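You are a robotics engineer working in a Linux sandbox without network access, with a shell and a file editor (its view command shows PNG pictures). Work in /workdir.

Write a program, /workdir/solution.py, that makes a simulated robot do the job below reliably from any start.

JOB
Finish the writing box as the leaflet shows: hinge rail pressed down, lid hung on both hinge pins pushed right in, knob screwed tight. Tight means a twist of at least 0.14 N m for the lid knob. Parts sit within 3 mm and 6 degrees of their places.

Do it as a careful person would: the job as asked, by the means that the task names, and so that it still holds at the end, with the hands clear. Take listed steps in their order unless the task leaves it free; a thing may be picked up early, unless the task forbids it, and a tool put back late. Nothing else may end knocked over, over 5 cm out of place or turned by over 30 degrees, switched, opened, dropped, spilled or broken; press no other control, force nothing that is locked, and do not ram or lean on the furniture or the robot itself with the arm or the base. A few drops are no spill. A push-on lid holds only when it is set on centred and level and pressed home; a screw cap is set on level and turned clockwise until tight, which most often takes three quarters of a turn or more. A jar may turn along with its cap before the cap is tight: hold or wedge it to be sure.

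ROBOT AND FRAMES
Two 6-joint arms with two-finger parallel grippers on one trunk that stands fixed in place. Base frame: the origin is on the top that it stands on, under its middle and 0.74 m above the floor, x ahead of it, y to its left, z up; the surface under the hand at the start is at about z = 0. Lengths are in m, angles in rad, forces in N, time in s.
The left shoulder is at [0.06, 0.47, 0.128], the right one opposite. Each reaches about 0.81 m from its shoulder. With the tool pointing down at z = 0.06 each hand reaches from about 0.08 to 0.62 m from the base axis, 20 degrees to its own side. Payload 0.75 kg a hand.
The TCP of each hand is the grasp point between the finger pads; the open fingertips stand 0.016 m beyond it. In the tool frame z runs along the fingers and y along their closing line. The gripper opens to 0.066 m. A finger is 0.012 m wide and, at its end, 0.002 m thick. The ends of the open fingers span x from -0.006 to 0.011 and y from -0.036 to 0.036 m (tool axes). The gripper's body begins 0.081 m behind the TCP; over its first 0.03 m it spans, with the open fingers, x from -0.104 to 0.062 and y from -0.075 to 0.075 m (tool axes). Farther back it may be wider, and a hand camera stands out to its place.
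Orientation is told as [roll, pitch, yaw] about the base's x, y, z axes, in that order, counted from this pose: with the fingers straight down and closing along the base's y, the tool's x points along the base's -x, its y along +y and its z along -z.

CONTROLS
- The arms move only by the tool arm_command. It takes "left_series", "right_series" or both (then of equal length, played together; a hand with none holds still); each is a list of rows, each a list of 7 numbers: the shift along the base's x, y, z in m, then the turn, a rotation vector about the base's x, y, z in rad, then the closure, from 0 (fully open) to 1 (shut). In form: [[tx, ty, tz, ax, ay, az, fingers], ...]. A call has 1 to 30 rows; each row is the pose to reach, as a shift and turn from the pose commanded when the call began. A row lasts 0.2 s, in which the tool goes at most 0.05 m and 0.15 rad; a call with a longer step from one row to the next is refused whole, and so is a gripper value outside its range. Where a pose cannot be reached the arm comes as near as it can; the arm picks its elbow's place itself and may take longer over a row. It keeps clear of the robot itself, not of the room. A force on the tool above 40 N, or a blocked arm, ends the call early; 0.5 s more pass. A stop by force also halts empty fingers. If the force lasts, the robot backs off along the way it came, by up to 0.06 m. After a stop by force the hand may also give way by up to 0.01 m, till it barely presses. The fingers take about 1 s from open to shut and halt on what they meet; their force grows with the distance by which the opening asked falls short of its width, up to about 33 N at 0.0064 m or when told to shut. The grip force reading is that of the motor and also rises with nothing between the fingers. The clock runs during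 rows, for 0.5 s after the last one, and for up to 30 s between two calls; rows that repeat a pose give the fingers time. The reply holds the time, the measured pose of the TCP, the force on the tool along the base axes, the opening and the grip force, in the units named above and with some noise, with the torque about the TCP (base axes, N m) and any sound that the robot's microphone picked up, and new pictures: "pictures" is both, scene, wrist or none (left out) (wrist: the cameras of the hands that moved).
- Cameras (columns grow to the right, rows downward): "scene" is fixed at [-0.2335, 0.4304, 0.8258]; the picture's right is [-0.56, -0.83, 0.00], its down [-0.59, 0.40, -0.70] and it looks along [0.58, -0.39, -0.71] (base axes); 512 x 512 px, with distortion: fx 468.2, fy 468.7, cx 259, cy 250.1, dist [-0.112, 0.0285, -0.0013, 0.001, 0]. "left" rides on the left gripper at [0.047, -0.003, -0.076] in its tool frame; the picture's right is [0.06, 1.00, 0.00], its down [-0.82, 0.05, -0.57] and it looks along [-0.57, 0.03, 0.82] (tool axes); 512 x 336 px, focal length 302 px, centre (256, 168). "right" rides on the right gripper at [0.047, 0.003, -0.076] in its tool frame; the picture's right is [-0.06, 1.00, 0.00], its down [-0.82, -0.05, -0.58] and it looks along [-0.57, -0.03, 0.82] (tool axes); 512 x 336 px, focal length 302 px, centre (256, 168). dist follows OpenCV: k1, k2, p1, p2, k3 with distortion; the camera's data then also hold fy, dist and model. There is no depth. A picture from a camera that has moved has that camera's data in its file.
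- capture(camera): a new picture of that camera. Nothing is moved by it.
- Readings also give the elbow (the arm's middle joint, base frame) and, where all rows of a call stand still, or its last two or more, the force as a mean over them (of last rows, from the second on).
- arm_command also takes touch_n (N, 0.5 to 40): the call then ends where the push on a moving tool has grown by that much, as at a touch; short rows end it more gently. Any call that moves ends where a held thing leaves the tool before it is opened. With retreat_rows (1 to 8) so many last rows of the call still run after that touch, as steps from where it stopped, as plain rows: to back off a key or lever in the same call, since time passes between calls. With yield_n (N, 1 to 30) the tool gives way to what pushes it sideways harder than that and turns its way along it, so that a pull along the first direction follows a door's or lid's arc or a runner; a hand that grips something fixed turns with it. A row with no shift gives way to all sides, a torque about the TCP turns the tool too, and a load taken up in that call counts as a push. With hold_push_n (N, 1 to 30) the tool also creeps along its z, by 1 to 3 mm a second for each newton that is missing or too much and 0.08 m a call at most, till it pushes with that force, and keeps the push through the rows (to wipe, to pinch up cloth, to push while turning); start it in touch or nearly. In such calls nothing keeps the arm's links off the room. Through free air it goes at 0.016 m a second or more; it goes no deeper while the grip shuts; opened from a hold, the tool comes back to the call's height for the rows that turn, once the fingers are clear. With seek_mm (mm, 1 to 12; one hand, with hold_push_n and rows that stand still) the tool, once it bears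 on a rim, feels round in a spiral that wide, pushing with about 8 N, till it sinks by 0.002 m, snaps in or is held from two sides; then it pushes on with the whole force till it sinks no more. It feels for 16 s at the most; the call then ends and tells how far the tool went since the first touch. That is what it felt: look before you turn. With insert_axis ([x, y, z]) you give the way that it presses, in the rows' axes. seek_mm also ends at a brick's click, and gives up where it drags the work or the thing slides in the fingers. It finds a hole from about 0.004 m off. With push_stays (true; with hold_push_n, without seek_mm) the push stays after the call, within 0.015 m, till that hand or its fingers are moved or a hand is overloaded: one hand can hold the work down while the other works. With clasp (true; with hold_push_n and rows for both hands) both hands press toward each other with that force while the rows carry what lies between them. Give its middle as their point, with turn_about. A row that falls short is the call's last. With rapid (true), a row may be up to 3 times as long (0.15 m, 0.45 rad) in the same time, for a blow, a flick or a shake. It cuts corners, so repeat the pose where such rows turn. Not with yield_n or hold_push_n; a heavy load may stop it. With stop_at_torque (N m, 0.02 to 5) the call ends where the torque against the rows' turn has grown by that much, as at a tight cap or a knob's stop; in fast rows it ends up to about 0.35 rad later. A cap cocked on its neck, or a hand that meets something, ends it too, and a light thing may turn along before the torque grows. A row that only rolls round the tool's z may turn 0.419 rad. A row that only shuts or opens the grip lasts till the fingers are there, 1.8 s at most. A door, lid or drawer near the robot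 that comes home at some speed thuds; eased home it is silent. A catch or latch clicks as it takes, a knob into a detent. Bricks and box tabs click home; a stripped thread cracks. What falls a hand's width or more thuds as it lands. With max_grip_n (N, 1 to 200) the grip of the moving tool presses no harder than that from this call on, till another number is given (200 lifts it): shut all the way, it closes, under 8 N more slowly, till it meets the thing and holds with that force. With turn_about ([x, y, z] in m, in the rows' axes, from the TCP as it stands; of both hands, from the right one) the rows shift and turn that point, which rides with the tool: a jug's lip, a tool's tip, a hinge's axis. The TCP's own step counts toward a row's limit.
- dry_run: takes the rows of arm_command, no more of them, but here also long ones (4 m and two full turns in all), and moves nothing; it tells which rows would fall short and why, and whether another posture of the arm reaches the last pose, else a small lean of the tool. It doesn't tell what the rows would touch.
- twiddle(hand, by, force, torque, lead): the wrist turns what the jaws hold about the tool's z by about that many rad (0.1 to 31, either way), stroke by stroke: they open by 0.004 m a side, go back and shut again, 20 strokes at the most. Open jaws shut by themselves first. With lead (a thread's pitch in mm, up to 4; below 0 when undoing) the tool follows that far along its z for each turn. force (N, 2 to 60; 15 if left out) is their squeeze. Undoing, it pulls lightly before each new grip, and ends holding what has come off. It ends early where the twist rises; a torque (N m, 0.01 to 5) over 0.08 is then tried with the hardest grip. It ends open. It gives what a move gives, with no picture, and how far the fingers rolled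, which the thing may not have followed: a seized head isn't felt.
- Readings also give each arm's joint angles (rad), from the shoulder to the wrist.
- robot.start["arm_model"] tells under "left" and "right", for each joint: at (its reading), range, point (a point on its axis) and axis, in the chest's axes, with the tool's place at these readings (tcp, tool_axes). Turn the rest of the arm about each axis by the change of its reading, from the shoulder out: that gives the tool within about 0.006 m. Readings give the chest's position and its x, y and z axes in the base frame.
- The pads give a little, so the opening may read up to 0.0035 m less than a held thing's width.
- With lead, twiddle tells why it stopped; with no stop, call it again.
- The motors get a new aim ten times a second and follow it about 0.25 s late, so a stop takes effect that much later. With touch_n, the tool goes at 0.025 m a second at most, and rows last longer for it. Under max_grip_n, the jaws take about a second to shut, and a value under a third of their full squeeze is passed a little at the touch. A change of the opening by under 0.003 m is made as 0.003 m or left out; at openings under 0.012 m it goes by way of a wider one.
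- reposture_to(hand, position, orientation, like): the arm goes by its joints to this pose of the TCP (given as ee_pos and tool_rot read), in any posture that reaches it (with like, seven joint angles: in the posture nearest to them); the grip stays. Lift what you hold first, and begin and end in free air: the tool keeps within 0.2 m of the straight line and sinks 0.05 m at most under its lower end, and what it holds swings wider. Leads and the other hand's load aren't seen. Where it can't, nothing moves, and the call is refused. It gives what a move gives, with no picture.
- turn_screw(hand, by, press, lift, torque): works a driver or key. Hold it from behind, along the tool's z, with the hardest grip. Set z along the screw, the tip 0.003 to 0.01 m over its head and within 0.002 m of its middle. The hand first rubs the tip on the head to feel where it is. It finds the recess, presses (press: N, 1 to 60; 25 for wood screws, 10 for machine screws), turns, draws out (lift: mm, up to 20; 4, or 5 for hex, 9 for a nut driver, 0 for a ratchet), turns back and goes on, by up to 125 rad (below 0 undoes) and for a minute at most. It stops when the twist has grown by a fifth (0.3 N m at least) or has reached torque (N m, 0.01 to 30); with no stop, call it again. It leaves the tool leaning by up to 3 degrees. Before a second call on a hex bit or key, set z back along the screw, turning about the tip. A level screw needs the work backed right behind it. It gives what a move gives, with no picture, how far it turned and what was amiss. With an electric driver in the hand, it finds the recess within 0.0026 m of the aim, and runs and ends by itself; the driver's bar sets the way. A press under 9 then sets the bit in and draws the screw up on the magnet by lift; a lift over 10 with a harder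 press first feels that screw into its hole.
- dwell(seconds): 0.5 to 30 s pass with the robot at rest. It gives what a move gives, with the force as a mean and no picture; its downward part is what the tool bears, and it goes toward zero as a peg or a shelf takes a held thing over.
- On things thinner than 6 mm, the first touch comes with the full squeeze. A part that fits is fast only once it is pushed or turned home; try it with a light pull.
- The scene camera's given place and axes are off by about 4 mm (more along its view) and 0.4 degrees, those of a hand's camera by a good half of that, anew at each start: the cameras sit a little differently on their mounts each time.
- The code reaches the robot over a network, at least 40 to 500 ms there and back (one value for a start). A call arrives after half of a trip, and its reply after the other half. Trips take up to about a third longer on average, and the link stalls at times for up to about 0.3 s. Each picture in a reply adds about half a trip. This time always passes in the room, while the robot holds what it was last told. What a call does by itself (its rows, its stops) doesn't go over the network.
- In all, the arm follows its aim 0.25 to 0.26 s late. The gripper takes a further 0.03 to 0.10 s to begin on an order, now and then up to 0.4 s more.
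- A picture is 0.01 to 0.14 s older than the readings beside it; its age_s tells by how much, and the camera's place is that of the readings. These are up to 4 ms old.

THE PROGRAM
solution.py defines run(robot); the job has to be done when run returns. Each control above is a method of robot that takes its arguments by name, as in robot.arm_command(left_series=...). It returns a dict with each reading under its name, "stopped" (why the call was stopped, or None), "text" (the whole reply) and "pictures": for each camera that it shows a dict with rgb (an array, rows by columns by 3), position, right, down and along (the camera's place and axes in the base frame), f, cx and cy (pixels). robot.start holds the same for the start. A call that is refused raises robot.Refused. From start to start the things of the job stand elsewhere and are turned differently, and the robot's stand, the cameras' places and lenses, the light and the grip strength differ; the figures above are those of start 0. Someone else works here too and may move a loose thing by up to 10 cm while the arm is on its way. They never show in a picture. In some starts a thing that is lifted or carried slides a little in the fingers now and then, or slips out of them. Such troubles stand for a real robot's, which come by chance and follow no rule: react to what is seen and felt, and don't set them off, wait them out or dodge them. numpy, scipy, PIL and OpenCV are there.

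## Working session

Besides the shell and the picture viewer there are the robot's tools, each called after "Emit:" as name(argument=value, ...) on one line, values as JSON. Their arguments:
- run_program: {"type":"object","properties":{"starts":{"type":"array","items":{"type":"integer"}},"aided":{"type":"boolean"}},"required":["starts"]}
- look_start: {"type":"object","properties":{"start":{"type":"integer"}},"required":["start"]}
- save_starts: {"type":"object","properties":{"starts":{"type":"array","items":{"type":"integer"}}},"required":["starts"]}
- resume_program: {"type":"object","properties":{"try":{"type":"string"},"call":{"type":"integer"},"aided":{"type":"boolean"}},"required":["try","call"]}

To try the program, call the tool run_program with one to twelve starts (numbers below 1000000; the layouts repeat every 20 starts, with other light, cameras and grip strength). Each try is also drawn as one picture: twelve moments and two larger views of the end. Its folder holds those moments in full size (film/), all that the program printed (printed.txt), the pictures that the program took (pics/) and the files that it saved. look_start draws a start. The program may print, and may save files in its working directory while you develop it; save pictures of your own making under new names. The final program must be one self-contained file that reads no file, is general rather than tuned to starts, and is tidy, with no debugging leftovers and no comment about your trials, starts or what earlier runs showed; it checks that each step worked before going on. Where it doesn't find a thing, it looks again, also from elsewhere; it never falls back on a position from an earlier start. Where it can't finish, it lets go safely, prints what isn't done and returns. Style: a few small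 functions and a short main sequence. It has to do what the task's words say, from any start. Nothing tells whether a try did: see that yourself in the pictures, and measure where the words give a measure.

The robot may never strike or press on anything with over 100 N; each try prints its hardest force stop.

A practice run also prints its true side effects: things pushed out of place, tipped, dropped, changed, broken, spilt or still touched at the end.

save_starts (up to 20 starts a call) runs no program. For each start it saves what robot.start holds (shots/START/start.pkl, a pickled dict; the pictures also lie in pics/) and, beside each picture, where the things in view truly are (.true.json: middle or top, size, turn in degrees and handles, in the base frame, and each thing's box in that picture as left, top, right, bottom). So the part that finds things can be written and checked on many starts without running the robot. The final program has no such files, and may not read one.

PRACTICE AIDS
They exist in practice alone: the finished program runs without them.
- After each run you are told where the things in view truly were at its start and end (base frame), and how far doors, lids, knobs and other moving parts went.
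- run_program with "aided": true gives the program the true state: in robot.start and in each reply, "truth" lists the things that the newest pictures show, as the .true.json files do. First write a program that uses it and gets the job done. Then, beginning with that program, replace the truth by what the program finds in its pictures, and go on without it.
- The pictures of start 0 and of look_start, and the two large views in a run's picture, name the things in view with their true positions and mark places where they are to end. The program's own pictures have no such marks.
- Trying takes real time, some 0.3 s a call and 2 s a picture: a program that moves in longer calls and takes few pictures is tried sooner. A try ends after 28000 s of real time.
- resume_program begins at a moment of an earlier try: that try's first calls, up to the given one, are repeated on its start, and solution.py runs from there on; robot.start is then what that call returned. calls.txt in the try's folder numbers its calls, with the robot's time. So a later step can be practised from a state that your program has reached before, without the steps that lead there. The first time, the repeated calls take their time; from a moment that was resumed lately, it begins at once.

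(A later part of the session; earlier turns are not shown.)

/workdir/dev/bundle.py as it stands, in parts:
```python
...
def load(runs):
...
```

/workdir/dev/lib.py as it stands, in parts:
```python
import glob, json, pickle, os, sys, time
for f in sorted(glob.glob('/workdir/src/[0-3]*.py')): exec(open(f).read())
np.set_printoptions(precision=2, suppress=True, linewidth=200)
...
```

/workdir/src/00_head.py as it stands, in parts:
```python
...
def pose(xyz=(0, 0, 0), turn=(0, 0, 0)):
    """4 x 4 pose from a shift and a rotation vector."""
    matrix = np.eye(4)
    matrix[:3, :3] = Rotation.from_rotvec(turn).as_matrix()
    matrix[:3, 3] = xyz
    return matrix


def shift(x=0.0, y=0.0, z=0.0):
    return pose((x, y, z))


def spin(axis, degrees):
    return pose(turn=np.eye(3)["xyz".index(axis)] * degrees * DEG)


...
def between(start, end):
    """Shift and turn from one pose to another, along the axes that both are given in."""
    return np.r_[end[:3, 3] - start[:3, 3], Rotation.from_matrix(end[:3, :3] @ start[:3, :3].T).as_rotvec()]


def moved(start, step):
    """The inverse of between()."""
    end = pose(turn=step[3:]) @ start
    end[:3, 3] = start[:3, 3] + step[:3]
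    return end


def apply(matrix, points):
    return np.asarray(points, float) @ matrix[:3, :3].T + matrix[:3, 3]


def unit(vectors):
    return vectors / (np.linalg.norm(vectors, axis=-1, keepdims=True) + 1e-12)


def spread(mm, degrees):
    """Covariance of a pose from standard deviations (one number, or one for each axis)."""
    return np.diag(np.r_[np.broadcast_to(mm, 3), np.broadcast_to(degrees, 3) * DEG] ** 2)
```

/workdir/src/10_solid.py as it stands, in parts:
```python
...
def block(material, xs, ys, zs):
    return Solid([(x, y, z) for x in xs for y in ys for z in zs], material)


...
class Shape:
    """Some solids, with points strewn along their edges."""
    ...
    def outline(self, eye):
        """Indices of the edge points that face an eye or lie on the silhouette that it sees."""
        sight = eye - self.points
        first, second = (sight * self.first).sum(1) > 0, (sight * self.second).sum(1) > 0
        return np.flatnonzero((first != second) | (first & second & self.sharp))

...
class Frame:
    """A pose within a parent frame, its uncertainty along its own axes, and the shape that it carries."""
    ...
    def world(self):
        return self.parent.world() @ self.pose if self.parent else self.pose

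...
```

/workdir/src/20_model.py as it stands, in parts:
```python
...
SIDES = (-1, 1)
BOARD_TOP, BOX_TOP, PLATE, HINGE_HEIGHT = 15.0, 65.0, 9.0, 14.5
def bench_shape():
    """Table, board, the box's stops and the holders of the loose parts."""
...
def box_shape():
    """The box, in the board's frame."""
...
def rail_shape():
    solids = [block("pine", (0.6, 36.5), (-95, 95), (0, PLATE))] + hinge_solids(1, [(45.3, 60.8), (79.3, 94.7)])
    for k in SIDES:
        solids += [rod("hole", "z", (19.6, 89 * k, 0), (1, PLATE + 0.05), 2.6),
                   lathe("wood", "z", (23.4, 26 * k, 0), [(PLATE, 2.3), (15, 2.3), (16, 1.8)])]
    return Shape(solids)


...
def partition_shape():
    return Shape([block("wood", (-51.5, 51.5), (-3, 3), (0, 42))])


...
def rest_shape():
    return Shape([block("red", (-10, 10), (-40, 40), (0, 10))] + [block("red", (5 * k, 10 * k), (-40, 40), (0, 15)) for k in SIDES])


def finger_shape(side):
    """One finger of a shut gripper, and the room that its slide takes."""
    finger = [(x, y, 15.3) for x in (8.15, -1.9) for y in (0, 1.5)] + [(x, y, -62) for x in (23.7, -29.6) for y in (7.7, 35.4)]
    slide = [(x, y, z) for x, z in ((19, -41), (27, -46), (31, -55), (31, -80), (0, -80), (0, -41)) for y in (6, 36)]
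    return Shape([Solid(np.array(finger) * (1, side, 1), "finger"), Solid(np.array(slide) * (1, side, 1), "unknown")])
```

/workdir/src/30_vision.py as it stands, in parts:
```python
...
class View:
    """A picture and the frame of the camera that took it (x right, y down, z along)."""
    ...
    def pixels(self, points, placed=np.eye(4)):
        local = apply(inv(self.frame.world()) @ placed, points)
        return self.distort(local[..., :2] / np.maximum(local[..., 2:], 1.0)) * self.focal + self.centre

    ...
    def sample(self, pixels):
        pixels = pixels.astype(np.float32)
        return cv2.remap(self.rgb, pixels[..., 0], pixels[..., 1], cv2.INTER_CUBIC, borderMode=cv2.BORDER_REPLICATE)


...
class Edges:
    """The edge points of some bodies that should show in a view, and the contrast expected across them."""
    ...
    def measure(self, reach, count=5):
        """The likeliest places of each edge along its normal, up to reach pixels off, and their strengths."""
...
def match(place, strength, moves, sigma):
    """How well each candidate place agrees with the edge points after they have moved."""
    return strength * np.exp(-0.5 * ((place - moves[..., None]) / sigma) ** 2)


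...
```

View /workdir/pics/o.png

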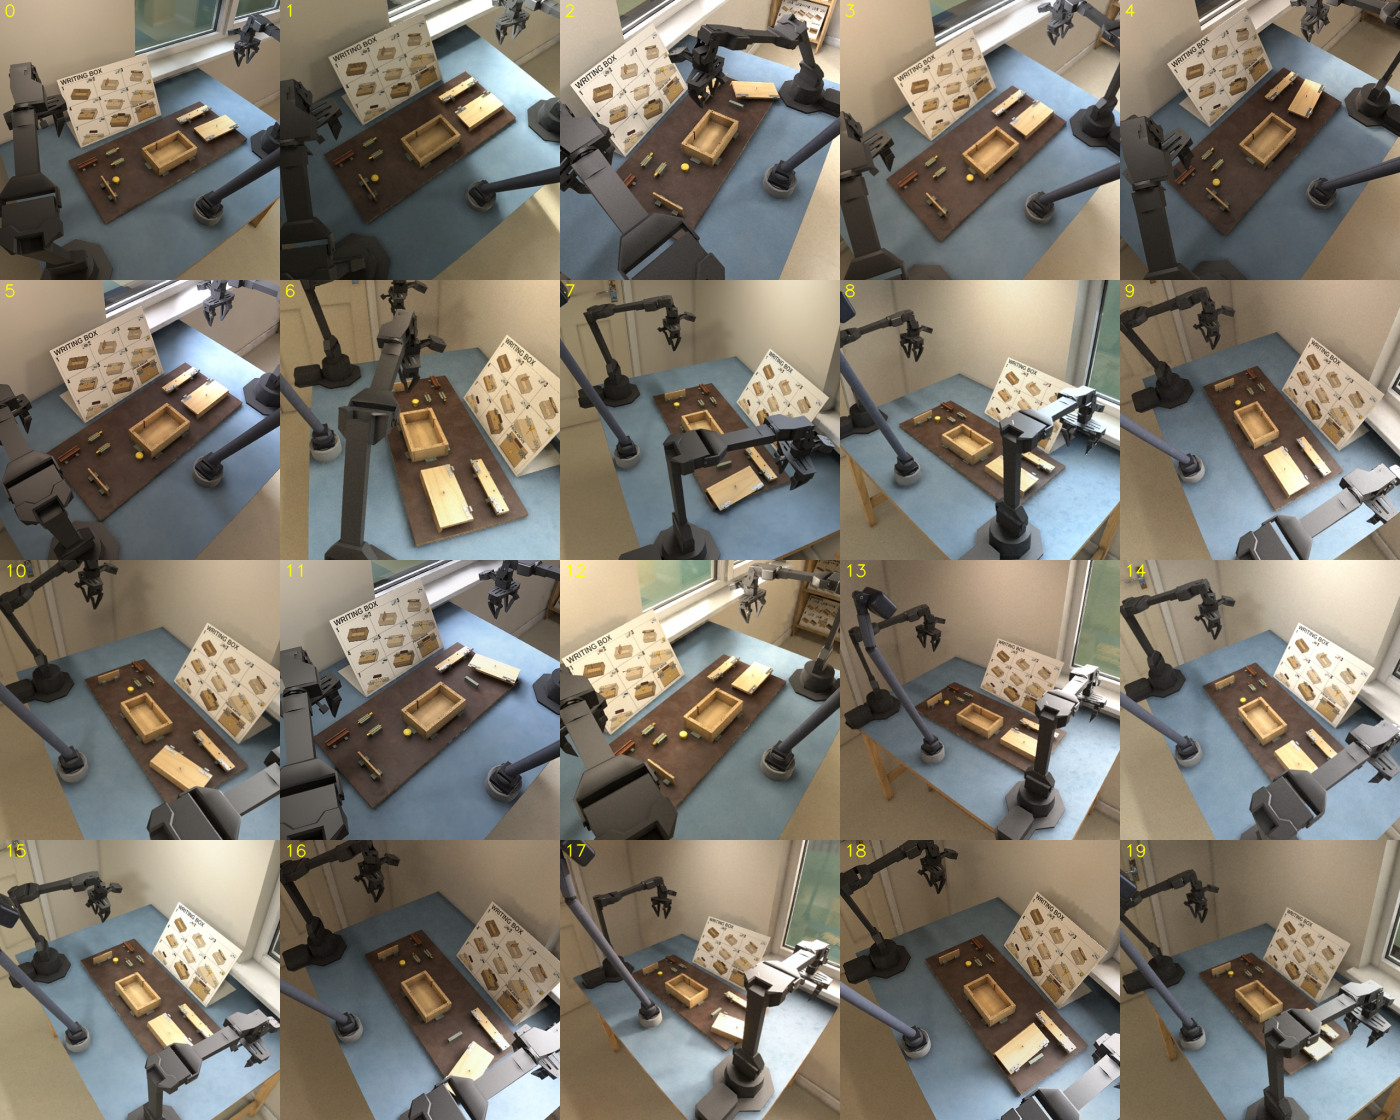

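```bash
cd /workdir; cat >> src/20_model.py <<'EOF'


def hand_shape():
    """The room that the gripper's body, its bracket and the wrist take."""
    return Shape([block("unknown", *spans) for spans in (
        ((-34, 34), (-78, 78), (-112, -81)), ((-120, 0), (-28, 28), (-145, -92)), ((-35, 35), (-35, 35), (-240, -110)),
        ((30, 64), (-14, 14), (-92, -62)))])
EOF
cat > src/40_arm.py <<'EOF'


# ---------------------------------------------------------------- the arms

DOWN = np.diag([-1.0, 1, -1, 1])
JOINTS = [0, 1, 3, 4, 5, 6]
WIDE = 66.0


class Trouble(Exception):
    """A step did not go as it should."""


def camera_pose(picture):
    placed = shift(*np.array(picture["position"]) * 1000)
    placed[:3, :3] = Rotation.from_matrix(np.array([picture[axis] for axis in ("right", "down", "along")]).T).as_matrix()
    return placed


def line(start, end, pace):
    """Poses from start to end, pace millimetres (or as many times 3 mrad) apart."""
    step = between(start, end)
    count = int(np.ceil(max(np.linalg.norm(step[:3]), np.linalg.norm(step[3:]) / 0.003, 1e-6) / pace))
    return [moved(start, step * k / count) for k in range(1, count + 1)]


class Arm:
    """One arm with its hand, its camera, and what has been learnt about its joints."""

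    def __init__(self, cell, side):
        self.cell, self.side = cell, side
        start = cell.robot.start
        model, chest = start["arm_model"][side], np.array(start["chest position"])
        self.zero, self.limits = np.array(model["at"])[JOINTS], np.array(model["range"])[JOINTS]
        self.pivots, self.axes = (np.array(model["point"])[JOINTS] + chest) * 1000, unit(np.array(model["axis"])[JOINTS])
        self.tool = shift(*(model["tcp"] + chest) * 1000)
        self.tool[:3, :3] = Rotation.from_matrix(np.array(model["tool_axes"]).T).as_matrix()
        self.bias = np.zeros(6)  # true joint angles less the read ones
        self.drag = np.array([(0, play) for play in (4, 11, 6, 3, 3, 2.5)]) / 1000  # each joint's sag and play
        self.drag_cov = np.tile(np.diag([0.006, 0.003]) ** 2, (6, 1, 1))
        self.hand = Frame(side + " hand", None, np.eye(4), hand_shape(), spread(7, 3.5))
        self.fingers = [Frame("finger", self.hand, np.eye(4), finger_shape(k)) for k in SIDES]
        self.joints, self.closure = self.zero, 0.0
        self.read(start)
        self.aim = self.reading
        self.camera = Frame(side, self.hand, inv(self.reading) @ camera_pose(start["pictures"][side]), cov=spread(2, 0.2))

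    def forward(self, joints):
        """The tool's pose and its Jacobian."""
        placed, pivots, axes = np.eye(4), [], []
        turns = Rotation.from_rotvec(self.axes * (joints - self.zero)[:, None]).as_matrix()
        for pivot, axis, turn in zip(self.pivots, self.axes, turns):
            pivots.append(apply(placed, pivot))
            axes.append(placed[:3, :3] @ axis)
            placed = placed @ np.block([[turn, (pivot - turn @ pivot)[:, None]], [0, 0, 0, 1]])
        placed = placed @ self.tool
        return placed, np.c_[np.cross(axes, placed[:3, 3] - pivots), axes].T

    def inverse(self, target, joints):
        for _ in range(30):
            placed, jacobian = self.forward(joints)
            step = np.linalg.solve(jacobian, between(placed, target))
            joints = joints + step / max(1, np.abs(step).max() / 0.3)
            if np.abs(step).max() < 1e-4:
                break
        return joints

    def read(self, reply):
        """Takes in a reply's readings; the farther the joints went, the less sure the hand's true pose."""
        value = {key[len(self.side) + 1:]: np.array(item) for key, item in reply.items() if key.startswith(self.side + "_")}
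        self.reading = shift(*value["ee_pos"] * 1000) @ pose(turn=Rotation.from_euler("xyz", value["tool_rot"]).as_rotvec()) @ DOWN
        joints = self.inverse(self.reading, value["joint angles"][JOINTS])
        travel, self.joints = np.linalg.norm(joints - self.joints), joints
        self.hand.pose = self.forward(joints + self.bias)[0]
        self.hand.cov = self.hand.cov + spread(2.5, 1.0) * min(travel, 1.0) + spread(0.15, 0.05)
        self.drag_cov += np.diag([0.005 ** 2, 0.001 ** 2]) * min(travel, 1.0) + np.diag([0.0005, 0.0002]) ** 2
        self.opening, self.force = 1000 * float(value["opening"]), value.get("mean force", value["ft_force"])
        for finger, k in zip(self.fingers, SIDES):
            finger.pose = shift(y=k * self.opening / 2)

    def rebias(self):
        """Keeps the hand's fitted pose as an error of the joints."""
        self.bias = self.inverse(self.hand.pose, self.joints + self.bias) - self.joints

    def send(self, aims, **options):
        """Commands some poses (as the readings give them) in turn; returns why the arm stopped, if it did."""
        for first in range(0, len(aims), 30):
            rows = [np.r_[between(self.aim, aim) / (1000, 1000, 1000, 1, 1, 1), self.closure].tolist() for aim in aims[first:first + 30]]
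            reply = self.cell.call("arm_command", **{self.side + "_series": rows}, **options)
            self.aim = self.reading if reply["stopped"] else aims[first:first + 30][-1]
            if reply["stopped"]:
                return reply["stopped"]

    def glide(self, *waypoints, pace=30, free=True):
        """Takes the hand through the waypoints on straight lines, each joint's aim leading it by its friction."""
        path, last = [self.joints], self.hand.pose
        for waypoint in waypoints:
            for placed in line(last, waypoint, pace):
                path.append(self.inverse(placed, path[-1] + self.bias) - self.bias)
            last = waypoint
        sag, play = self.drag.T
        ways = np.clip(np.diff(path, axis=0) / 0.0005, -1, 1)
        aims = [path[0] + ways[0] * play, *(path[1:] + ways * play)] + [path[-1] + ways[-1] * play] * 2 + [path[-1]]
        aims = [self.forward(aim - sag)[0] for aim in aims]
        stopped = self.send(line(self.aim, aims[0], 40) + aims[1:])
        if stopped:
            raise Trouble(f"the {self.side} arm stopped: {stopped}")
        if free:
            self.learn(ways[-1], self.joints - path[-1])

    def learn(self, ways, errors):
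        """Updates each joint's sag and play from how far it came to rest from its goal."""
        for j, (way, error) in enumerate(zip(ways, errors)):
            if abs(way) > 0.9:
                row = np.array([1, -way])
                gain = self.drag_cov[j] @ row / (row @ self.drag_cov[j] @ row + 0.0006 ** 2)
                self.drag[j] += gain * error
                self.drag_cov[j] -= np.outer(gain, row @ self.drag_cov[j])
        self.drag[:, 1] = np.clip(self.drag[:, 1], 0.001, 0.04)

    def go(self, *waypoints, within=3.0, pace=30):
        """Glides, then corrects until the hand rests within so many millimetres of the last waypoint."""
        self.glide(*waypoints, pace=pace)
        for _ in range(4):
            error = between(self.hand.pose, waypoints[-1])
            if max(np.linalg.norm(error[:3]), 80 * np.linalg.norm(error[3:])) < within:
                break
            self.glide(waypoints[-1], pace=pace)

    def grip(self, opening, **options):
        self.closure = 1 - opening / WIDE
        self.send([self.aim] * 3, **options)
EOF
cat > src/50_cell.py <<'EOF'


# ---------------------------------------------------------------- the workplace

def hand_at(xyz, yaw=0.0, lean=0.0):
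    """A hand's pose: at yaw 0 its camera faces along x; leaning points the fingers that way."""
    return shift(*xyz) @ spin("z", yaw) @ spin("y", -lean) @ DOWN


def share(tally, body):
    """How many of a body's edge points were found in all views, and what share of them that is."""
    found, sought = sum((count for (_, seen), count in tally.items() if seen is body), np.zeros(2))
    return found, found / max(sought, 1)


class Cell:
    """The robot and all that is known of the things round it."""

    def __init__(self, robot):
        self.robot = robot
        self.left, self.right = self.arms = [Arm(self, side) for side in ("left", "right")]
        self.scene = Frame("scene", None, camera_pose(robot.start["pictures"]["scene"]), cov=spread((3, 3, 6), 0.3))
        self.board = Frame("board", None, np.eye(4), bench_shape())
        self.box = Frame("box", self.board, np.eye(4), box_shape())
        self.parts = []

    def call(self, control, **arguments):
        reply = getattr(self.robot, control)(**arguments)
        for arm in self.arms:
            arm.read(reply)
        return reply

    def view(self, camera):
        name = camera.name
        return View(camera, self.call("capture", camera=name)["pictures"][name])

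    def bodies(self):
        return [self.board, self.box, *self.parts] + [frame for arm in self.arms for frame in (arm.hand, *arm.fingers)]

    def look(self, arms, parts=(), rounds=3):
        """Fits some hands, and some parts, to new pictures from those hands."""
        self.views = [self.view(arm.camera) for arm in arms]
        free = [arm.hand for arm in arms] + list(parts)
        tally = fit(self.views, self.bodies(), free, [self.board, self.box, *self.parts], rounds)
        for arm in arms:
            arm.rebias()
        return tally


def find_board(cell, view):
    """Places the board where its outline best parts warm colours from the blue table; tells if that fits."""
    ring = np.array([(x, 360 * k, 0, k) for x in range(-140, 141, 20) for k in SIDES]
                    + [(160 * k, y, k, 0) for y in range(-340, 341, 20) for k in SIDES], float)
    centres = np.array([(x, y, BOARD_TOP / 2) for x in range(180, 480, 6) for y in range(-180, 180, 6)])
    best = []
    for yaw in range(-24, 25, 2):
        warmth = []
        for offset in (-12, 12):
            points = apply(spin("z", yaw), np.c_[ring[:, :2] + offset * ring[:, 2:], np.zeros(len(ring))])
            rgb = view.sample(view.pixels(centres[:, None] + points)) + 10
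            warmth.append(np.log(rgb[..., 0] / rgb[..., 2]))
        scores = np.clip(warmth[0] - warmth[1], -0.2, 0.6).sum(1)
        best.append((scores.max(), yaw, *centres[scores.argmax(), :2]))
    _, yaw, x, y = max(best)
    cell.board.pose, cell.board.cov = shift(x, y) @ spin("z", yaw), spread((10, 10, 0.01), (0.001, 0.001, 2))
    tally = fit([view], cell.bodies(), [cell.board], [cell.board, cell.box], rounds=4)
    return share(tally, cell.board)[1] > 0.2 and share(tally, cell.box)[1] > 0.2


def calibrate_camera(arm):
    """Finds how the camera sits on the hand, from the outlines of the fingers at two openings."""
    views, fingers = [], []
    for opening in (WIDE, 40):
        arm.grip(opening)
        views.append(arm.cell.view(arm.camera))
        fingers.append([Frame("finger", arm.hand, finger.pose, finger.shape) for finger in arm.fingers])
    arm.grip(WIDE)
    for view, pair in zip(views, fingers):
        fit([view], [arm.cell.board, arm.cell.box, *arm.cell.parts, *pair], [arm.camera], pair, rounds=4)
EOF
sed -i 's#/workdir/src/\[0-3\]\*.py#/workdir/src/[0-8]*.py#' dev/lib.py
cat > dev/t6.py <<'EOF'
exec(open('/workdir/dev/lib.py').read())
class R: pass
for s in range(20):
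    r=R(); r.start=pickle.load(open(f'/workdir/shots/{s}/start.pkl','rb'))
    t0=time.time(); c=Cell(r); t1=time.time(); ok=find_board(c,View(c.scene,r.start['pictures']['scene']))
    v=View(c.scene,r.start['pictures']['scene'])
    b=six(c.board.pose); b[3:]/=DEG
    t=fit([v],c.bodies(),[c.board],[c.board,c.box],rounds=1)
    print(s,ok,b,np.round(share(t,c.board),2),np.round(share(t,c.box),2),round(t1-t0,2),round(time.time()-t1,2))
EOF
python3 dev/t6.py
```

```text
0 True [322.44 -46.71   0.    -0.    -0.    -0.46] [484.48   0.71] [302.2    0.89] 0.14 1.18
1 True [325.61   9.81  -0.    -0.     0.     0.17] [546.27   0.75] [319.23   0.85] 0.14 1.14
2 True [ 316.94 -112.76    0.      0.     -0.     -0.12] [243.83   0.37] [157.9    0.46] 0.14 1.23
3 True [319.15 -43.05  -0.     0.     0.     0.22] [557.79   0.77] [325.05   0.91] 0.15 1.22
4 True [324.32 -45.74   0.    -0.    -0.     0.46] [525.43   0.78] [318.23   0.9 ] 0.14 1.23
5 True [270.39   7.13  -0.     0.     0.    -0.1 ] [588.57   0.73] [328.17   0.85] 0.14 1.23
6 True [373.79 -44.47  -0.    -0.     0.     0.07] [475.54   0.58] [331.73   0.87] 0.14 1.27
7 True [370.68   7.78   0.     0.     0.    -0.19] [355.94   0.59] [143.93   0.52] 0.14 1.24
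8 True [309.04 -38.77  -0.    -0.     0.     0.39] [461.43   0.7 ] [290.82   0.98] 0.14 1.23
9 True [368.08  49.16  -0.    -0.     0.     0.5 ] [366.32   0.67] [301.93   0.95] 0.15 1.17
10 True [369.2   62.3   -0.    -0.     0.     0.02] [457.66   0.63] [320.45   0.97] 0.15 1.17
11 True [363.36 -25.97  -0.    -0.     0.    -0.7 ] [634.76   0.74] [342.07   0.84] 0.14 1.14
12 True [312.61 -31.46  -0.     0.     0.     0.47] [469.58   0.54] [306.1    0.83] 0.14 1.2
13 True [325.89 -46.34  -0.    -0.     0.     0.15] [365.43   0.67] [264.38   0.98] 0.14 1.12
14 True [376.66 -44.84  -0.    -0.     0.    -0.35] [342.31   0.64] [302.43   0.98] 0.14 1.17
15 True [371.6   48.12  -0.    -0.     0.    -0.17] [345.53   0.6 ] [281.89   0.97] 0.14 1.11
16 True [361.54 -45.36  -0.    -0.     0.     0.51] [426.57   0.75] [319.07   0.97] 0.14 1.11
17 True [261.42   8.71  -0.    -0.     0.     0.8 ] [361.09   0.66] [237.33   0.96] 0.14 1.1
18 True [362.37  10.8   -0.    -0.     0.    -0.28] [470.32   0.78] [291.65   0.87] 0.14 1.15
19 True [370.69  -0.67  -0.    -0.     0.     0.05] [364.21   0.56] [288.71   0.98] 0.14 1.14
```

```bash
cd /workdir; python3 - <<'EOF'
s=open('src/50_cell.py').read()
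a=s.index('def find_board'); b=s.index('def calibrate_camera')
s=s[:a]+'''def outline(x, y, gap):
    """Points round a rectangle with these half sides, and the outward direction at each."""
    rows = [(along, y * k, 0, 0, k, 0) for along in np.arange(gap - x, x, gap) for k in SIDES]
    rows += [(x * k, along, 0, k, 0, 0) for along in np.arange(gap - y, y, gap) for k in SIDES]
    return np.split(np.array(rows, float), 2, axis=1)


def find_board(cell, view):
    """Places the board where it stands out warm from the table and the box bright from the board; tells if that fits."""
    centres = np.array([(x, y, 0) for x in range(180, 480, 6) for y in range(-180, 180, 6)])
    (edge, outward), (rim, beyond) = outline(160, 360, 25), outline(54, 89, 10)
    pairs = [(edge - 12 * outward + (0, 0, 8), edge + 12 * outward + (0, 0, 8), (1, 0, -1)),
             (rim + (-45, 0, BOX_TOP), rim + 30 * beyond + (-45, 0, 40), (0.5, 0.5, 0))]
    best = []
    for yaw in range(-24, 25, 3):
        scores = 0
        for *points, weights in pairs:
            inner, outer = (np.log(view.sample(view.pixels(centres[:, None] + apply(spin("z", yaw), p))).clip(0) + 10) for p in points)
            scores = scores + np.clip((inner - outer) @ weights, -0.2, 0.6).sum(1)
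        best.append((scores.max(), yaw, *centres[scores.argmax(), :2]))
    _, yaw, x, y = max(best)
    cell.board.pose, cell.board.cov = shift(x, y) @ spin("z", yaw), spread((10, 10, 0.01), (0.001, 0.001, 2))
    tally = fit([view], cell.bodies(), [cell.board], [cell.board, cell.box], rounds=4)
    return share(tally, cell.board)[1] + share(tally, cell.box)[1] > 1.0


'''+s[b:]
open('src/50_cell.py','w').write(s)
s=open('src/40_arm.py').read()
s=s.replace("spread(2.5, 1.0) * min(travel, 1.0)","spread(5, 1.5) * min(travel, 1.0) ** 1.5").replace("hand_shape(), spread(7, 3.5))","hand_shape(), spread(10, 3.5))")
open('src/40_arm.py','w').write(s)
EOF
python3 dev/t6.py | cut -c1-100
cat > dev/mk.sh <<'EOF'
#!/bin/bash
# usage: mk.sh [experiment file]  - builds solution.py
cd /workdir
if [ -z "$1" ]; then cat src/*.py > solution.py; else cat src/[0-8]*.py dev/debug.py $1 > solution.py; fi
python3 -m py_compile solution.py && wc -l solution.py
EOF
chmod +x dev/mk.sh
cat > dev/debug.py <<'EOF'


# ================================================================ development only
import pickle, time, os, sys
np.set_printoptions(precision=2, suppress=True, linewidth=200)
LOG = open("log.txt", "w", buffering=1)
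NLOOK = [0]
def log(*a): print(*a, file=LOG)
def deg(e): return np.r_[e[:3], e[3:] / DEG]
def overlay(view, bodies, sc=2, wanted=None):
    im = cv2.resize((255 * (np.clip(view.rgb[..., ::-1], 0, 255) / 255) ** 0.8).astype(np.uint8), None, fx=sc, fy=sc, interpolation=cv2.INTER_CUBIC)
    e = Edges(view, bodies, wanted or bodies, gap=4.0)
    if len(e.pixels):
        e.measure(3)
        ok = np.minimum(2 * match(e.place, e.strength, np.zeros(len(e.place)), 1.0).max(1), 1) > 0.5
        for p, g in zip(e.pixels, ok):
            cv2.circle(im, tuple(int(v) for v in np.round(((p + .5) * sc - .5) * 16)), 14, (0, 255, 0) if g else (255, 0, 255), -1, cv2.LINE_AA, 4)
    return im
_look = Cell.look
def look(self, arms, parts=(), *a, **k):
    before = [arm.hand.pose for arm in arms]; pb = [p.pose for p in parts]
    t0 = time.time()
    tally = _look(self, arms, parts, *a, **k)
    n = NLOOK[0] = NLOOK[0] + 1
    log(f"look {n} call {self.calls} t {time.time() - t0:.1f}")
    for arm, b, v in zip(arms, before, self.views):
        log("   ", arm.side, "moved", deg(between(b, arm.hand.pose)), "sd", deg(np.sqrt(np.diag(arm.hand.cov))), " ".join(f"{body.name}:{c[0]:.0f}/{c[1]:.0f}" for (view, body), c in tally.items() if view is v))
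    for p, b in zip(parts, pb):
        log("   ", p.name, "moved", deg(six(inv(b) @ p.pose)), "sd", deg(np.sqrt(np.diag(p.cov))), "at", deg(six(inv(self.board.pose) @ p.world())))
    cv2.imwrite(f"L{n:03d}.jpg", np.vstack([overlay(v, self.bodies()) for v in self.views]), [1, 88])
    return tally
Cell.look = look
_call = Cell.call
def call(self, control, **arguments):
    self.calls = getattr(self, "calls", 0) + 1
    reply = self.reply = _call(self, control, **arguments)
    if reply.get("stopped"): log("   STOP call", self.calls, reply["stopped"])
    for l in reply["text"].split("\n"):
        if not l.startswith(("left_", "right_", "clock", "chest", "left joints", "right joints")) and l.strip() and "picture" not in l: log("   text call", self.calls, l[:300])
    return reply
Cell.call = call
def checkpoint(cell, name):
    robot, cell.robot = cell.robot, None
    views, cell.views, cell.reply = getattr(cell, "views", None), None, None
    pickle.dump(pack(cell), open(f"cp_{name}.pkl", "wb")); cell.robot = robot; cell.views = views
    log("checkpoint", name, "call", cell.calls); print("checkpoint", name, "call", cell.calls)
def frames_of(cell): return [cell.board, cell.box, cell.scene] + cell.all_parts + [f for a in cell.arms for f in (a.hand, a.camera)]
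def pack(cell):
    fr = frames_of(cell)
    return dict(frames=[(f.pose, f.cov, fr.index(f.parent) if f.parent else None) for f in fr], parts=[fr.index(p) for p in cell.parts], calls=cell.calls,
                arms=[{k: v for k, v in vars(a).items() if isinstance(v, (np.ndarray, float, int))} for a in cell.arms], start=START[0], n=NLOOK[0])
START = [None]
def restore(robot, path):
    d = pickle.load(open(path, "rb")); now = robot.start
    class Proxy:
        start = d["start"]
        def __getattr__(s, k): return getattr(robot, k)
    START[0] = d["start"]; NLOOK[0] = d["n"]
    cell = Cell(Proxy()); fr = frames_of(cell)
    for a, v in zip(cell.arms, d["arms"]): vars(a).update(v); a.read(now)
    for f, (p, c, parent) in zip(fr, d["frames"]): f.pose, f.cov, f.parent = p, c, None if parent is None else fr[parent]
    cell.parts = [fr[i] for i in d["parts"]]; cell.calls = d["calls"]
    return cell
EOF
cat > dev/e1.py <<'EOF'
def run(robot):
    cell = Cell(robot); B = None
    print(find_board(cell, View(cell.scene, robot.start["pictures"]["scene"])), six(cell.board.pose))
    B = cell.board.pose
    cell.parts = [Frame("partition", cell.board, shift(-65, 290, 18), partition_shape()), Frame("rail", cell.board, shift(66.2, -250, 27.2), rail_shape()),
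       Frame("rest", cell.board, shift(90, 302.3, 23), rest_shape())]
    for arm, k in zip(cell.arms, (1, -1)):
        arm.go(B @ hand_at((-100, 220 * k, 230), -25 * k, -10), pace=45, within=10)
        m = arm.camera.pose
        cell.look([arm], rounds=4)
        calibrate_camera(arm); log("mount", deg(six(inv(m) @ arm.camera.pose)), deg(np.sqrt(np.diag(arm.camera.cov))))
        arm.hand.cov = spread(3, 1)
        cell.look([arm])
    arm = cell.left; rng = np.random.default_rng(0)
    T = B @ hand_at((-45, 100, 120), 0, 0)
    arm.go(T); cell.look([arm])
    for i in range(14):
        T2 = moved(T, np.r_[rng.normal(size=3), rng.normal(size=3) * 0.005] * (8 if i < 5 else 1))
        for j in range(2):
            arm.glide(T2); log(i, j, deg(between(T2, arm.hand.pose)), arm.drag.T.ravel() * 1000)
    data = []
    for xyz, yaw, lean in [((-120, 180, 28), 0, 0), ((-120, 180, 28), -90, 30), ((-120, 180, 28), 0, -25), ((-120, 180, 28), 0, 25)]:
        T = B @ hand_at(xyz, yaw, lean)
        arm.go(shift(z=100) @ T); arm.grip(0); arm.go(shift(z=20) @ T); cell.look([arm]); arm.go(shift(z=8) @ T)
        a0 = arm.aim
        for dz in (0, 5, 10, 15, 20, 25, 30, 35, 40, 45, 50):
            aim = shift(z=-dz) @ a0
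            st = arm.send([aim] * 4)
            qc = arm.inverse(aim, arm.joints); J = arm.forward(arm.joints)[1]
            w = np.r_[arm.force, 1000 * np.array(cell.reply["left_wrist_torque"])]
            log("push", dz, deg(between(shift(z=8) @ T, arm.hand.pose)), "F", arm.force, "dq", (arm.joints - qc - arm.drag[:, 0]) * 1000, "tau", J.T @ w / 1000)
            data.append((arm.joints, qc, J, w, arm.drag.copy(), dz))
            if st or arm.force[2] > 25: break
        arm.send(line(arm.aim, a0, 15))
        arm.go(shift(z=100) @ T)
    pickle.dump(data, open("push.pkl", "wb"))
EOF
dev/mk.sh dev/e1.py
```

```text
0 True [322.44 -46.71   0.    -0.    -0.    -0.46] [484.48   0.71] [302.2    0.89] 0.14 1.16
1 True [325.61   9.81  -0.    -0.     0.     0.17] [546.27   0.75] [319.23   0.85] 0.14 1.14
2 True [317.04 -35.94   0.    -0.    -0.    -0.11] [424.38   0.6 ] [340.     0.92] 0.14 1.17
3 True [319.15 -43.05  -0.     0.     0.     0.22] [557.79   0.77] [325.05   0.91] 0.15 1.2
4 True [324.32 -45.74   0.    -0.    -0.     0.46] [525.43   0.78] [318.23   0.9 ] 0.14 1.16
5 True [270.39   6.98  -0.     0.     0.    -0.1 ] [579.62   0.72] [327.57   0.84] 0.14 1.17
6 True [373.77 -44.47  -0.    -0.     0.     0.08] [473.04   0.58] [333.11   0.87] 0.14 1.11
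7 True [370.68   7.78   0.     0.     0.    -0.19] [355.94   0.59] [143.93   0.52] 0.14 1.04
8 True [309.01 -38.8   -0.    -0.     0.     0.38] [464.03   0.7 ] [290.6    0.98] 0.14 1.07
9 True [368.08  49.16  -0.    -0.     0.     0.5 ] [366.32   0.67] [301.93   0.95] 0.14 1.09
10 True [369.22  62.28  -0.    -0.     0.     0.02] [457.23   0.63] [323.04   0.97] 0.14 1.06
11 True [363.34 -25.93  -0.    -0.     0.    -0.7 ] [635.07   0.74] [340.66   0.84] 0.15 1.14
12 True [312.61 -31.46  -0.     0.     0.     0.47] [469.58   0.54] [306.1    0.83] 0.16 1.2
13 True [325.86 -46.32  -0.    -0.     0.     0.12] [363.98   0.66] [262.76   0.98] 0.16 1.09
14 True [376.66 -44.84  -0.    -0.     0.    -0.35] [342.31   0.64] [302.43   0.98] 0.16 1.25
15 True [371.62  48.1   -0.    -0.     0.    -0.15] [344.28   0.6 ] [285.32   0.97] 0.16 1.2
16 True [361.53 -45.36  -0.    -0.     0.     0.51] [424.71   0.75] [319.52   0.97] 0.16 1.23
17 True [261.42   8.71  -0.    -0.     0.     0.8 ] [361.09   0.66] [237.33   0.96] 0.15 1.23
18 True [362.35  10.82  -0.    -0.     0.    -0.28] [468.96   0.78] [291.97   0.87] 0.17 1.32
19 True [370.68  -0.43  -0.    -0.     0.     0.05] [363.65   0.56] [290.6    0.97] 0.16 1.24
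778 solution.py
```

Emit:
run_program(starts=[1], aided=true)

```text
start 1: the program crashed; ended at 5 s after 2 calls; force stops 0; side effects: none; picture: runs/007_start1/film.png
truly, at the start (base frame, m): box partition middle [0.255, 0.3, 0.039], turned -90.0 degrees; box lid middle [0.274, -0.24, 0.037], turned -90.0 degrees; pen rest middle [0.41, 0.312, 0.031], turned -90.0 degrees; hinge pin middle [0.35, 0.209, 0.033], turned 0.0 degrees; hinge pin middle [0.41, 0.199, 0.033], turned 180.0 degrees; hinge rail middle [0.402, -0.24, 0.037], turned -90.0 degrees; lid knob middle [0.273, 0.261, 0.027], turned -175.0 degrees
truly, at the end (base frame, m): box partition middle [0.255, 0.3, 0.039], turned -90.0 degrees; box lid middle [0.274, -0.24, 0.037], turned -90.0 degrees; pen rest middle [0.41, 0.312, 0.031], turned -90.0 degrees; hinge pin middle [0.35, 0.209, 0.033], turned 0.0 degrees; hinge pin middle [0.41, 0.199, 0.033], turned 180.0 degrees; hinge rail middle [0.402, -0.24, 0.037], turned -90.0 degrees; lid knob middle [0.273, 0.261, 0.027], turned -175.0 degrees; plywood writing box middle [0.275, 0.01, 0.044], turned -90.0 degrees; hinged box board middle [0.32, 0.01, 0.018], turned -90.0 degrees
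True [325.61   9.81  -0.    -0.     0.     0.  ]
Traceback (most recent call last):
  File "solution.py", line 752, in run
    cell.look([arm], rounds=4)
    ~~~~~~~~~^^^^^^^^^^^^^^^^^
  File "solution.py", line 702, in look
    tally = _look(self, arms, parts, *a, **k)
  File "solution.py", line 636, in look
    self.views = [self.view(arm.camera) for arm in arms]
                  ~~~~~~~~~^^^^^^^^^^^^
  File "solution.py", line 629, in view
    return View(camera, self.call("capture", camera=name)["pictures"][name])
                        ~~~~~~~~~^^^^^^^^^^^^^^^^^^^^^^^^
  File "solution.py", line 715, in call
    reply = self.reply = _call(self, control, **arguments)
                         ~~~~~^^^^^^^^^^^^^^^^^^^^^^^^^^^^
  File "solution.py", line 624, in call
    arm.read(reply)
    ~~~~~~~~^^^^^^^
  File "solution.py", line 533, in read
    self.reading = shift(*value["ee_pos"] * 1000) @ pose(turn=Rotation.from_euler("xyz", value["tool_rot"]).as_rotvec()) @ DOWN
                          ~~~~~^^^^^^^^^^
KeyError: 'ee_pos'
```

```bash
cd /workdir; python3 - <<'EOF'
s=open('src/50_cell.py').read()
s=s.replace('''        name = camera.name
        return View(camera, self.call("capture", camera=name)["pictures"][name])''','''        return View(camera, self.robot.capture(camera=camera.name)["pictures"][camera.name])''')
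open('src/50_cell.py','w').write(s)
s=open('dev/debug.py').read()
s=s.replace("Cell.call = call\n","""Cell.call = call
_view = Cell.view
def view(self, camera):
    self.calls = getattr(self, "calls", 0) + 1
    return _view(self, camera)
Cell.view = view
""")
open('dev/debug.py','w').write(s)
EOF
dev/mk.sh dev/e1.py
```

```text
782 solution.py
```

Emit:
run_program(starts=[1], aided=true)

```text
start 1: the program ran to its end; ended at 191 s after 102 calls; force stops 0; side effects: none; picture: runs/008_start1/film.png
truly, at the start (base frame, m): box partition middle [0.255, 0.3, 0.039], turned -90.0 degrees; box lid middle [0.274, -0.24, 0.037], turned -90.0 degrees; pen rest middle [0.41, 0.312, 0.031], turned -90.0 degrees; hinge pin middle [0.35, 0.209, 0.033], turned 0.0 degrees; hinge pin middle [0.41, 0.199, 0.033], turned 180.0 degrees; hinge rail middle [0.402, -0.24, 0.037], turned -90.0 degrees; lid knob middle [0.273, 0.261, 0.027], turned -175.0 degrees
truly, at the end (base frame, m): box partition middle [0.255, 0.3, 0.039], turned -90.0 degrees; box lid middle [0.274, -0.24, 0.037], turned -90.0 degrees; pen rest middle [0.41, 0.312, 0.031], turned -90.0 degrees; hinge pin middle [0.35, 0.209, 0.033], turned 0.0 degrees; hinge pin middle [0.41, 0.199, 0.033], turned 180.0 degrees; hinge rail middle [0.402, -0.24, 0.037], turned -90.0 degrees; lid knob middle [0.273, 0.261, 0.027], turned -175.0 degrees; plywood writing box middle [0.275, 0.01, 0.044], turned -90.0 degrees; hinged box board middle [0.32, 0.01, 0.018], turned -90.0 degrees; writing box leaflet middle [0.608, -0.032, 0.133], turned -90.0 degrees
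True [325.61   9.81  -0.    -0.     0.     0.  ]
```

```bash
cd /workdir; cat runs/008_start1/log.txt | cut -c1-220; head -20 runs/008_start1/calls.txt | cut -c1-200
```

```text
look 1 call 2 t 0.7
    left moved [ 3.34 -4.09 -2.68 -1.16 -0.13  1.01] sd [0.25 0.26 0.22 0.06 0.07 0.04] board:535/595 box:187/218 partition:93/97 rest:46/54
mount [-0.92  0.09  2.32 -0.03  0.08  0.08] [0.16 0.12 0.1  0.08 0.09 0.03]
look 2 call 8 t 0.7
    left moved [-0.93  1.13  2.12 -0.09  0.06  0.09] sd [0.25 0.26 0.22 0.06 0.07 0.03] board:559/590 box:179/217 partition:88/94 rest:52/66
look 3 call 10 t 0.7
    right moved [ 1.44 -3.72  2.02  0.65  2.43 -4.65] sd [0.31 0.51 0.26 0.09 0.08 0.08] board:316/441 box:137/149 rail:207/225
mount [-0.73 -1.28 -1.86  0.07 -0.15 -0.04] [0.2  0.13 0.12 0.09 0.11 0.04]
look 4 call 16 t 0.8
    right moved [ 1.65  0.88 -1.2   0.24 -0.17  0.08] sd [0.3  0.5  0.24 0.09 0.08 0.07] board:323/446 box:131/148 rail:209/214
look 5 call 19 t 0.8
    left moved [-0.09 -0.61  0.59 -0.28  0.   -0.16] sd [0.14 0.14 0.22 0.07 0.07 0.06] board:267/305 box:172/193
0 0 [ 0.42  0.15 -1.26  0.19  0.1   0.21] [ 4.88  5.91 10.48 -7.94 -4.06  9.05  3.76 11.45  9.17  3.37  1.02  3.96]
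0 1 [-1.3   1.53 -2.28  0.36  0.37 -0.47] [ 4.65  6.63 13.66 -7.94 -3.37  3.67  3.8  11.54  6.28  3.37  1.37  1.6 ]
1 0 [ 0.73  0.25  0.5  -0.05 -0.26  0.42] [  4.62   4.98  14.57 -11.18  -5.46  11.01   3.79  11.45   6.2    3.84   1.23   2.09]
1 1 [-1.05 -0.27  0.82 -0.16  0.24 -0.1 ] [ 4.62  3.87 14.55 -7.44 -4.32  8.58  3.79 12.1   6.2   3.45  1.    1.9 ]
2 0 [-1.76 -0.3  -0.69 -0.02  0.06 -0.12] [ 7.41  3.16 17.52 -6.63 -6.45  9.41  3.22 12.    5.77  3.66  1.17  1.7 ]
2 1 [ 1.05  0.02  0.79  0.21 -0.01 -0.24] [ 6.59  4.72 13.57 -7.82 -1.54  6.48  2.79 11.31  4.05  3.5   1.    1.  ]
3 0 [ 0.59  0.98 -0.17 -0.01 -0.05  0.09] [ 4.73  3.11 16.46 -8.39 -3.36  6.24  2.66 11.41  4.24  3.47  1.09  1.03]
3 1 [-0.82 -0.13  0.72  0.1   0.08  0.2 ] [ 5.66  3.05 14.93 -8.09 -0.1   6.24  2.16 11.42  4.11  3.28  1.    1.03]
4 0 [ 1.02 -1.37  0.07 -0.15 -0.1   0.23] [ 5.48  5.67 10.99 -8.26 -1.12  9.33  2.14 11.99  4.97  3.29  1.    1.59]
4 1 [-0.48 -0.79  0.38 -0.26  0.12 -0.29] [ 5.48  5.17 10.93 -8.26 -2.16  5.04  2.14 11.92  4.97  3.29  1.61  1.07]
5 0 [-0.32  0.77  0.15  0.04  0.04  0.37] [ 5.18  3.63 12.82 -8.1  -1.77  9.26  2.21 12.38  5.53  3.33  1.57  1.  ]
5 1 [-0.01  0.27 -0.05  0.04  0.14  0.08] [ 5.18  3.93 12.48 -8.1  -0.64  9.1   2.21 12.33  5.47  3.33  2.15  1.  ]
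6 0 [ 0.41  0.2  -0.6  -0.12  0.06  0.04] [ 3.72  3.89 13.88 -6.61 -2.57  7.96  2.38 12.31  5.63  3.52  2.8   1.41]
6 1 [ 0.21 -0.1  -0.3  -0.12  0.07  0.03] [ 3.    3.89 14.33 -5.42 -3.68  7.32  2.48 12.31  5.69  3.68  3.05  1.56]
7 0 [-0.65 -0.01 -0.38  0.34 -0.15 -0.1 ] [ 5.19  4.93 14.33 -8.59 -3.68  9.54  3.73 12.    5.69  5.52  3.05  2.38]
7 1 [-0.38 -0.8  -0.09 -0.52  0.18  0.14] [ 4.11  3.56 16.66 -3.69 -8.84  8.61  3.53 11.52  4.69  4.6   1.72  2.25]
8 0 [ 0.62  0.28 -0.03  0.14  0.07 -0.23] [ 3.23  4.86 14.84 -3.85 -6.52  5.03  3.89 11.72  5.02  4.53  2.03  1.88]
8 1 [-0.29 -0.03  0.59 -0.03 -0.1  -0.11] [ 3.89  3.76 15.2  -3.85 -6.6   4.73  3.76 11.58  4.97  4.53  2.02  2.02]
9 0 [ 0.22  0.47  0.55  0.05 -0.21 -0.14] [ 4.32  2.46 15.93 -6.48 -6.73  4.21  3.71 12.11  5.32  4.17  2.08  2.1 ]
9 1 [ 0.14 -0.33  0.05  0.11  0.14  0.14] [ 4.07  4.22 13.29 -5.79 -6.73  5.26  3.6  11.77  4.77  3.85  2.08  1.98]
10 0 [-0.78  1.13 -0.34  0.28  0.16 -0.1 ] [ 4.25  3.91 14.49 -5.92 -3.78  4.5   3.63 11.81  4.91  3.88  1.64  1.66]
10 1 [ 0.65 -1.06  0.7  -0.12 -0.    0.25] [ 4.25  5.28 11.02 -5.92 -2.9   6.56  3.63 11.69  4.54  3.88  2.05  1.  ]
11 0 [-0.35  0.37  0.05 -0.15 -0.11 -0.  ] [ 4.58  2.88 14.41 -6.2  -6.33  6.89  3.66 10.86  3.32  3.9   1.63  1.07]
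11 1 [-0.55  1.26 -0.07  0.03  0.17 -0.12] [ 4.58  1.19 16.99 -6.2  -6.16  4.29  3.66 11.62  4.5   3.9   1.55  1.  ]
12 0 [ 0.39  1.3   0.71  0.17 -0.01 -0.03] [ 3.51 -0.14 17.27 -7.4  -3.44  3.26  4.02 11.81  4.54  3.5   1.16  1.34]
12 1 [-1.62 -0.71  0.21  0.17 -0.   -0.03] [ 6.45  0.29 17.27 -8.34 -1.35  6.18  3.5  11.76  4.54  3.93  2.    1.  ]
13 0 [ 1.17 -1.11 -0.42 -0.43 -0.1   0.39] [ 5.14  0.78 17.54 -6.65 -7.15  8.77  2.99 11.93  4.47  3.69  1.23  1.84]
13 1 [ 1.15 -0.62  1.14 -0.08 -0.11 -0.02] [ 4.47  1.47 17.54 -7.18 -5.82  8.02  3.25 12.04  4.47  3.48  1.    1.72]
look 6 call 52 t 0.5
    left moved [-0.64 -1.73 -1.17  0.91 -0.34 -0.17] sd [0.11 0.89 0.17 0.44 0.08 0.25] board:82/89 box:46/53
push 0 [-0.62  0.24 -0.92  0.11 -0.09  0.2 ] F [ 0.49 -0.69 -0.85] dq [ 0.54 -0.78  1.39 -0.3  -1.88  1.82] tau [-0.08  0.11 -0.2   0.03 -0.24  0.04]
push 5 [ 0.79 -1.75 -1.5  -0.58 -0.25  0.03] F [-0.06 -0.6   1.69] dq [ -2.42 -10.53  -4.35   3.38   1.6   -6.29] tau [ 0.12 -0.45 -0.47 -0.01  0.02 -0.02]
push 10 [ 0.79 -1.84 -6.12 -0.7  -0.37  0.03] F [ 0.16 -0.43  1.62] dq [ -1.76 -12.73  -3.     2.19  -0.25  -4.75] tau [ 0.05 -0.42 -0.42 -0.04  0.04 -0.03]
push 15 [ 0.89 -1.84 -7.02 -0.87 -0.36 -0.03] F [-2.77  5.29 20.4 ] dq [ -2.96 -23.64  -5.94   3.92  10.96  -7.93] tau [ 0.04 -5.53 -2.1   0.01  1.44 -0.03]
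push 20 [ 0.9  -1.84 -7.   -1.1  -0.48 -0.03] F [-5.8  11.93 37.32] dq [ -3.06 -38.02  -8.14   3.97  23.07  -7.94] tau [-0.04 -9.96 -3.03  0.05  2.98 -0.07]
look 7 call 64 t 0.6
    left moved [-0.48 -5.93 -2.92 -0.91 -0.43  0.93] sd [0.73 0.23 0.84 0.21 0.06 0.12] board:88/103 box:49/84
push 0 [ 0.04  1.24 -1.46  0.28  0.1   0.04] F [ 1.24 -0.81 -0.99] dq [-1.83  0.41  0.74  4.02  0.07 -5.18] tau [-0.18  0.21 -0.24  0.01 -0.17  0.  ]
push 5 [ 1.83 -0.27 -1.73 -0.12 -0.56  0.04] F [0.36 0.28 1.84] dq [ -0.32 -12.25  -4.78  -8.5    1.46   6.99] tau [-0.08 -0.47 -0.42  0.03  0.02 -0.01]
push 10 [ 2.64 -0.1  -7.04 -0.07 -0.66  0.12] F [0.98 0.02 2.2 ] dq [ -1.58 -10.8   -5.39  -4.32   0.24   1.88] tau [-0.18 -0.67 -0.79  0.03 -0.13 -0.05]
push 15 [ 3.3  -1.05 -7.7  -0.59 -0.96  0.34] F [-1.77  6.46 15.41] dq [ -1.03 -24.94  -6.26  -5.47   2.8    8.37] tau [-0.39 -3.9  -1.56  0.15  0.47  0.  ]
push 20 [ 4.34 -2.92 -7.69 -1.22 -1.21  0.53] F [-4.74 11.35 25.57] dq [ -0.91 -38.59 -10.21  -6.8    7.98  15.65] tau [-0.27 -6.42 -2.01  0.27  1.11  0.03]
look 8 call 76 t 0.6
    left moved [ 4.54  0.02 -1.37  0.19 -0.32  0.7 ] sd [1.81 6.91 6.9  2.06 2.02 0.31] board:100/100
push 0 [-0.02  0.91  0.46 -0.04  0.12  0.32] F [-0.54  0.81 -0.5 ] dq [-1.6  -1.4   1.07  0.09 -1.2  -0.94] tau [ 0.    0.27  0.48 -0.03  0.18  0.02]
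push 5 [ 1.83 -0.65 -1.3  -0.39 -0.4   0.51] F [-0.48  0.66  1.64] dq [-1.7  -8.94 -4.39 -1.73 -0.25  3.79] tau [ 0.05 -0.33  0.1   0.05  0.36 -0.  ]
push 10 [ 2.23 -0.6  -6.78 -0.37 -0.6   0.48] F [ 0.5  -0.27  1.53] dq [-1.05 -8.57 -4.19 -3.84 -3.04  4.18] tau [-0.02 -0.47 -0.43  0.01  0.05 -0.06]
push 15 [  2.57  -0.16 -11.43  -0.44  -0.75   0.44] F [ 0.32 -0.09  1.77] dq [ -1.88 -11.04  -2.75  -4.71  -4.22   2.38] tau [-0.01 -0.43 -0.29  0.02  0.19 -0.02]
push 20 [  2.99  -0.35 -15.11  -0.47  -0.67   0.36] F [0.   1.77 8.16] dq [ -3.   -12.02  -6.5   -4.28   1.9    0.83] tau [-0.2  -2.24 -0.83  0.03  0.83 -0.02]
push 25 [  3.19  -0.23 -15.2   -0.72  -0.45   0.49] F [ 0.34  4.86 23.66] dq [ -6.8  -23.03  -9.32  -0.6   15.91   0.14] tau [-0.7  -6.51 -2.53  0.3   2.39 -0.06]
push 30 [  3.26  -0.11 -15.29  -0.92  -0.29   0.48] F [-0.72  8.75 37.99] dq [ -9.29 -34.19 -12.29   1.19  30.24  -0.34] tau [ -0.95 -10.23  -3.41   0.5    4.19  -0.05]
look 9 call 94 t 0.9
    left moved [12.21 11.76  9.54  0.77 -2.11  0.87] sd [0.08 0.37 0.08 0.17 0.05 0.09] board:150/202 box:33/37 partition:15/16
push 0 [-0.95  0.75 -0.71  0.23  0.01  0.07] F [-0.13 -0.25 -0.54] dq [ 0.18  0.04  0.05  0.27  0.61 -0.03] tau [ 0.08  0.13  0.03 -0.   -0.06 -0.01]
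push 5 [-0.26 -1.14 -2.26 -0.34  0.08  0.09] F [-0.37  0.42  2.06] dq [-2.85 -9.1  -4.18  6.71  1.21 -8.54] tau [-0.03 -0.51 -0.21 -0.02  0.2   0.03]
push 10 [ 0.38 -2.49 -3.48 -0.79 -0.4   0.1 ] F [-2.83  1.99 10.65] dq [  0.14 -18.73  -5.54   0.06   6.15  -2.42] tau [ 0.43 -2.79 -1.25 -0.11  0.67 -0.01]
push 15 [ 0.32 -2.76 -3.53 -0.64 -0.9  -0.28] F [-7.35  8.62 27.68] dq [  5.81 -31.4   -8.18  -1.4   22.39 -10.19] tau [ 0.78 -7.18 -2.17 -0.31  2.17 -0.07]
1 4.2 s arm_command
2 4.6 s capture
3 6.5 s arm_command
4 6.9 s capture
5 9.0 s arm_command
6 9.4 s capture
7 11.5 s arm_command
8 12.0 s capture
9 15.5 s arm_command
10 15.9 s capture
11 17.8 s arm_command
12 18.2 s capture
13 20.3 s arm_command
14 20.8 s capture
15 22.9 s arm_command
16 23.3 s capture
17 26.6 s arm_command
18 28.5 s arm_command
19 29.0 s capture
20 31.2 s arm_command
```

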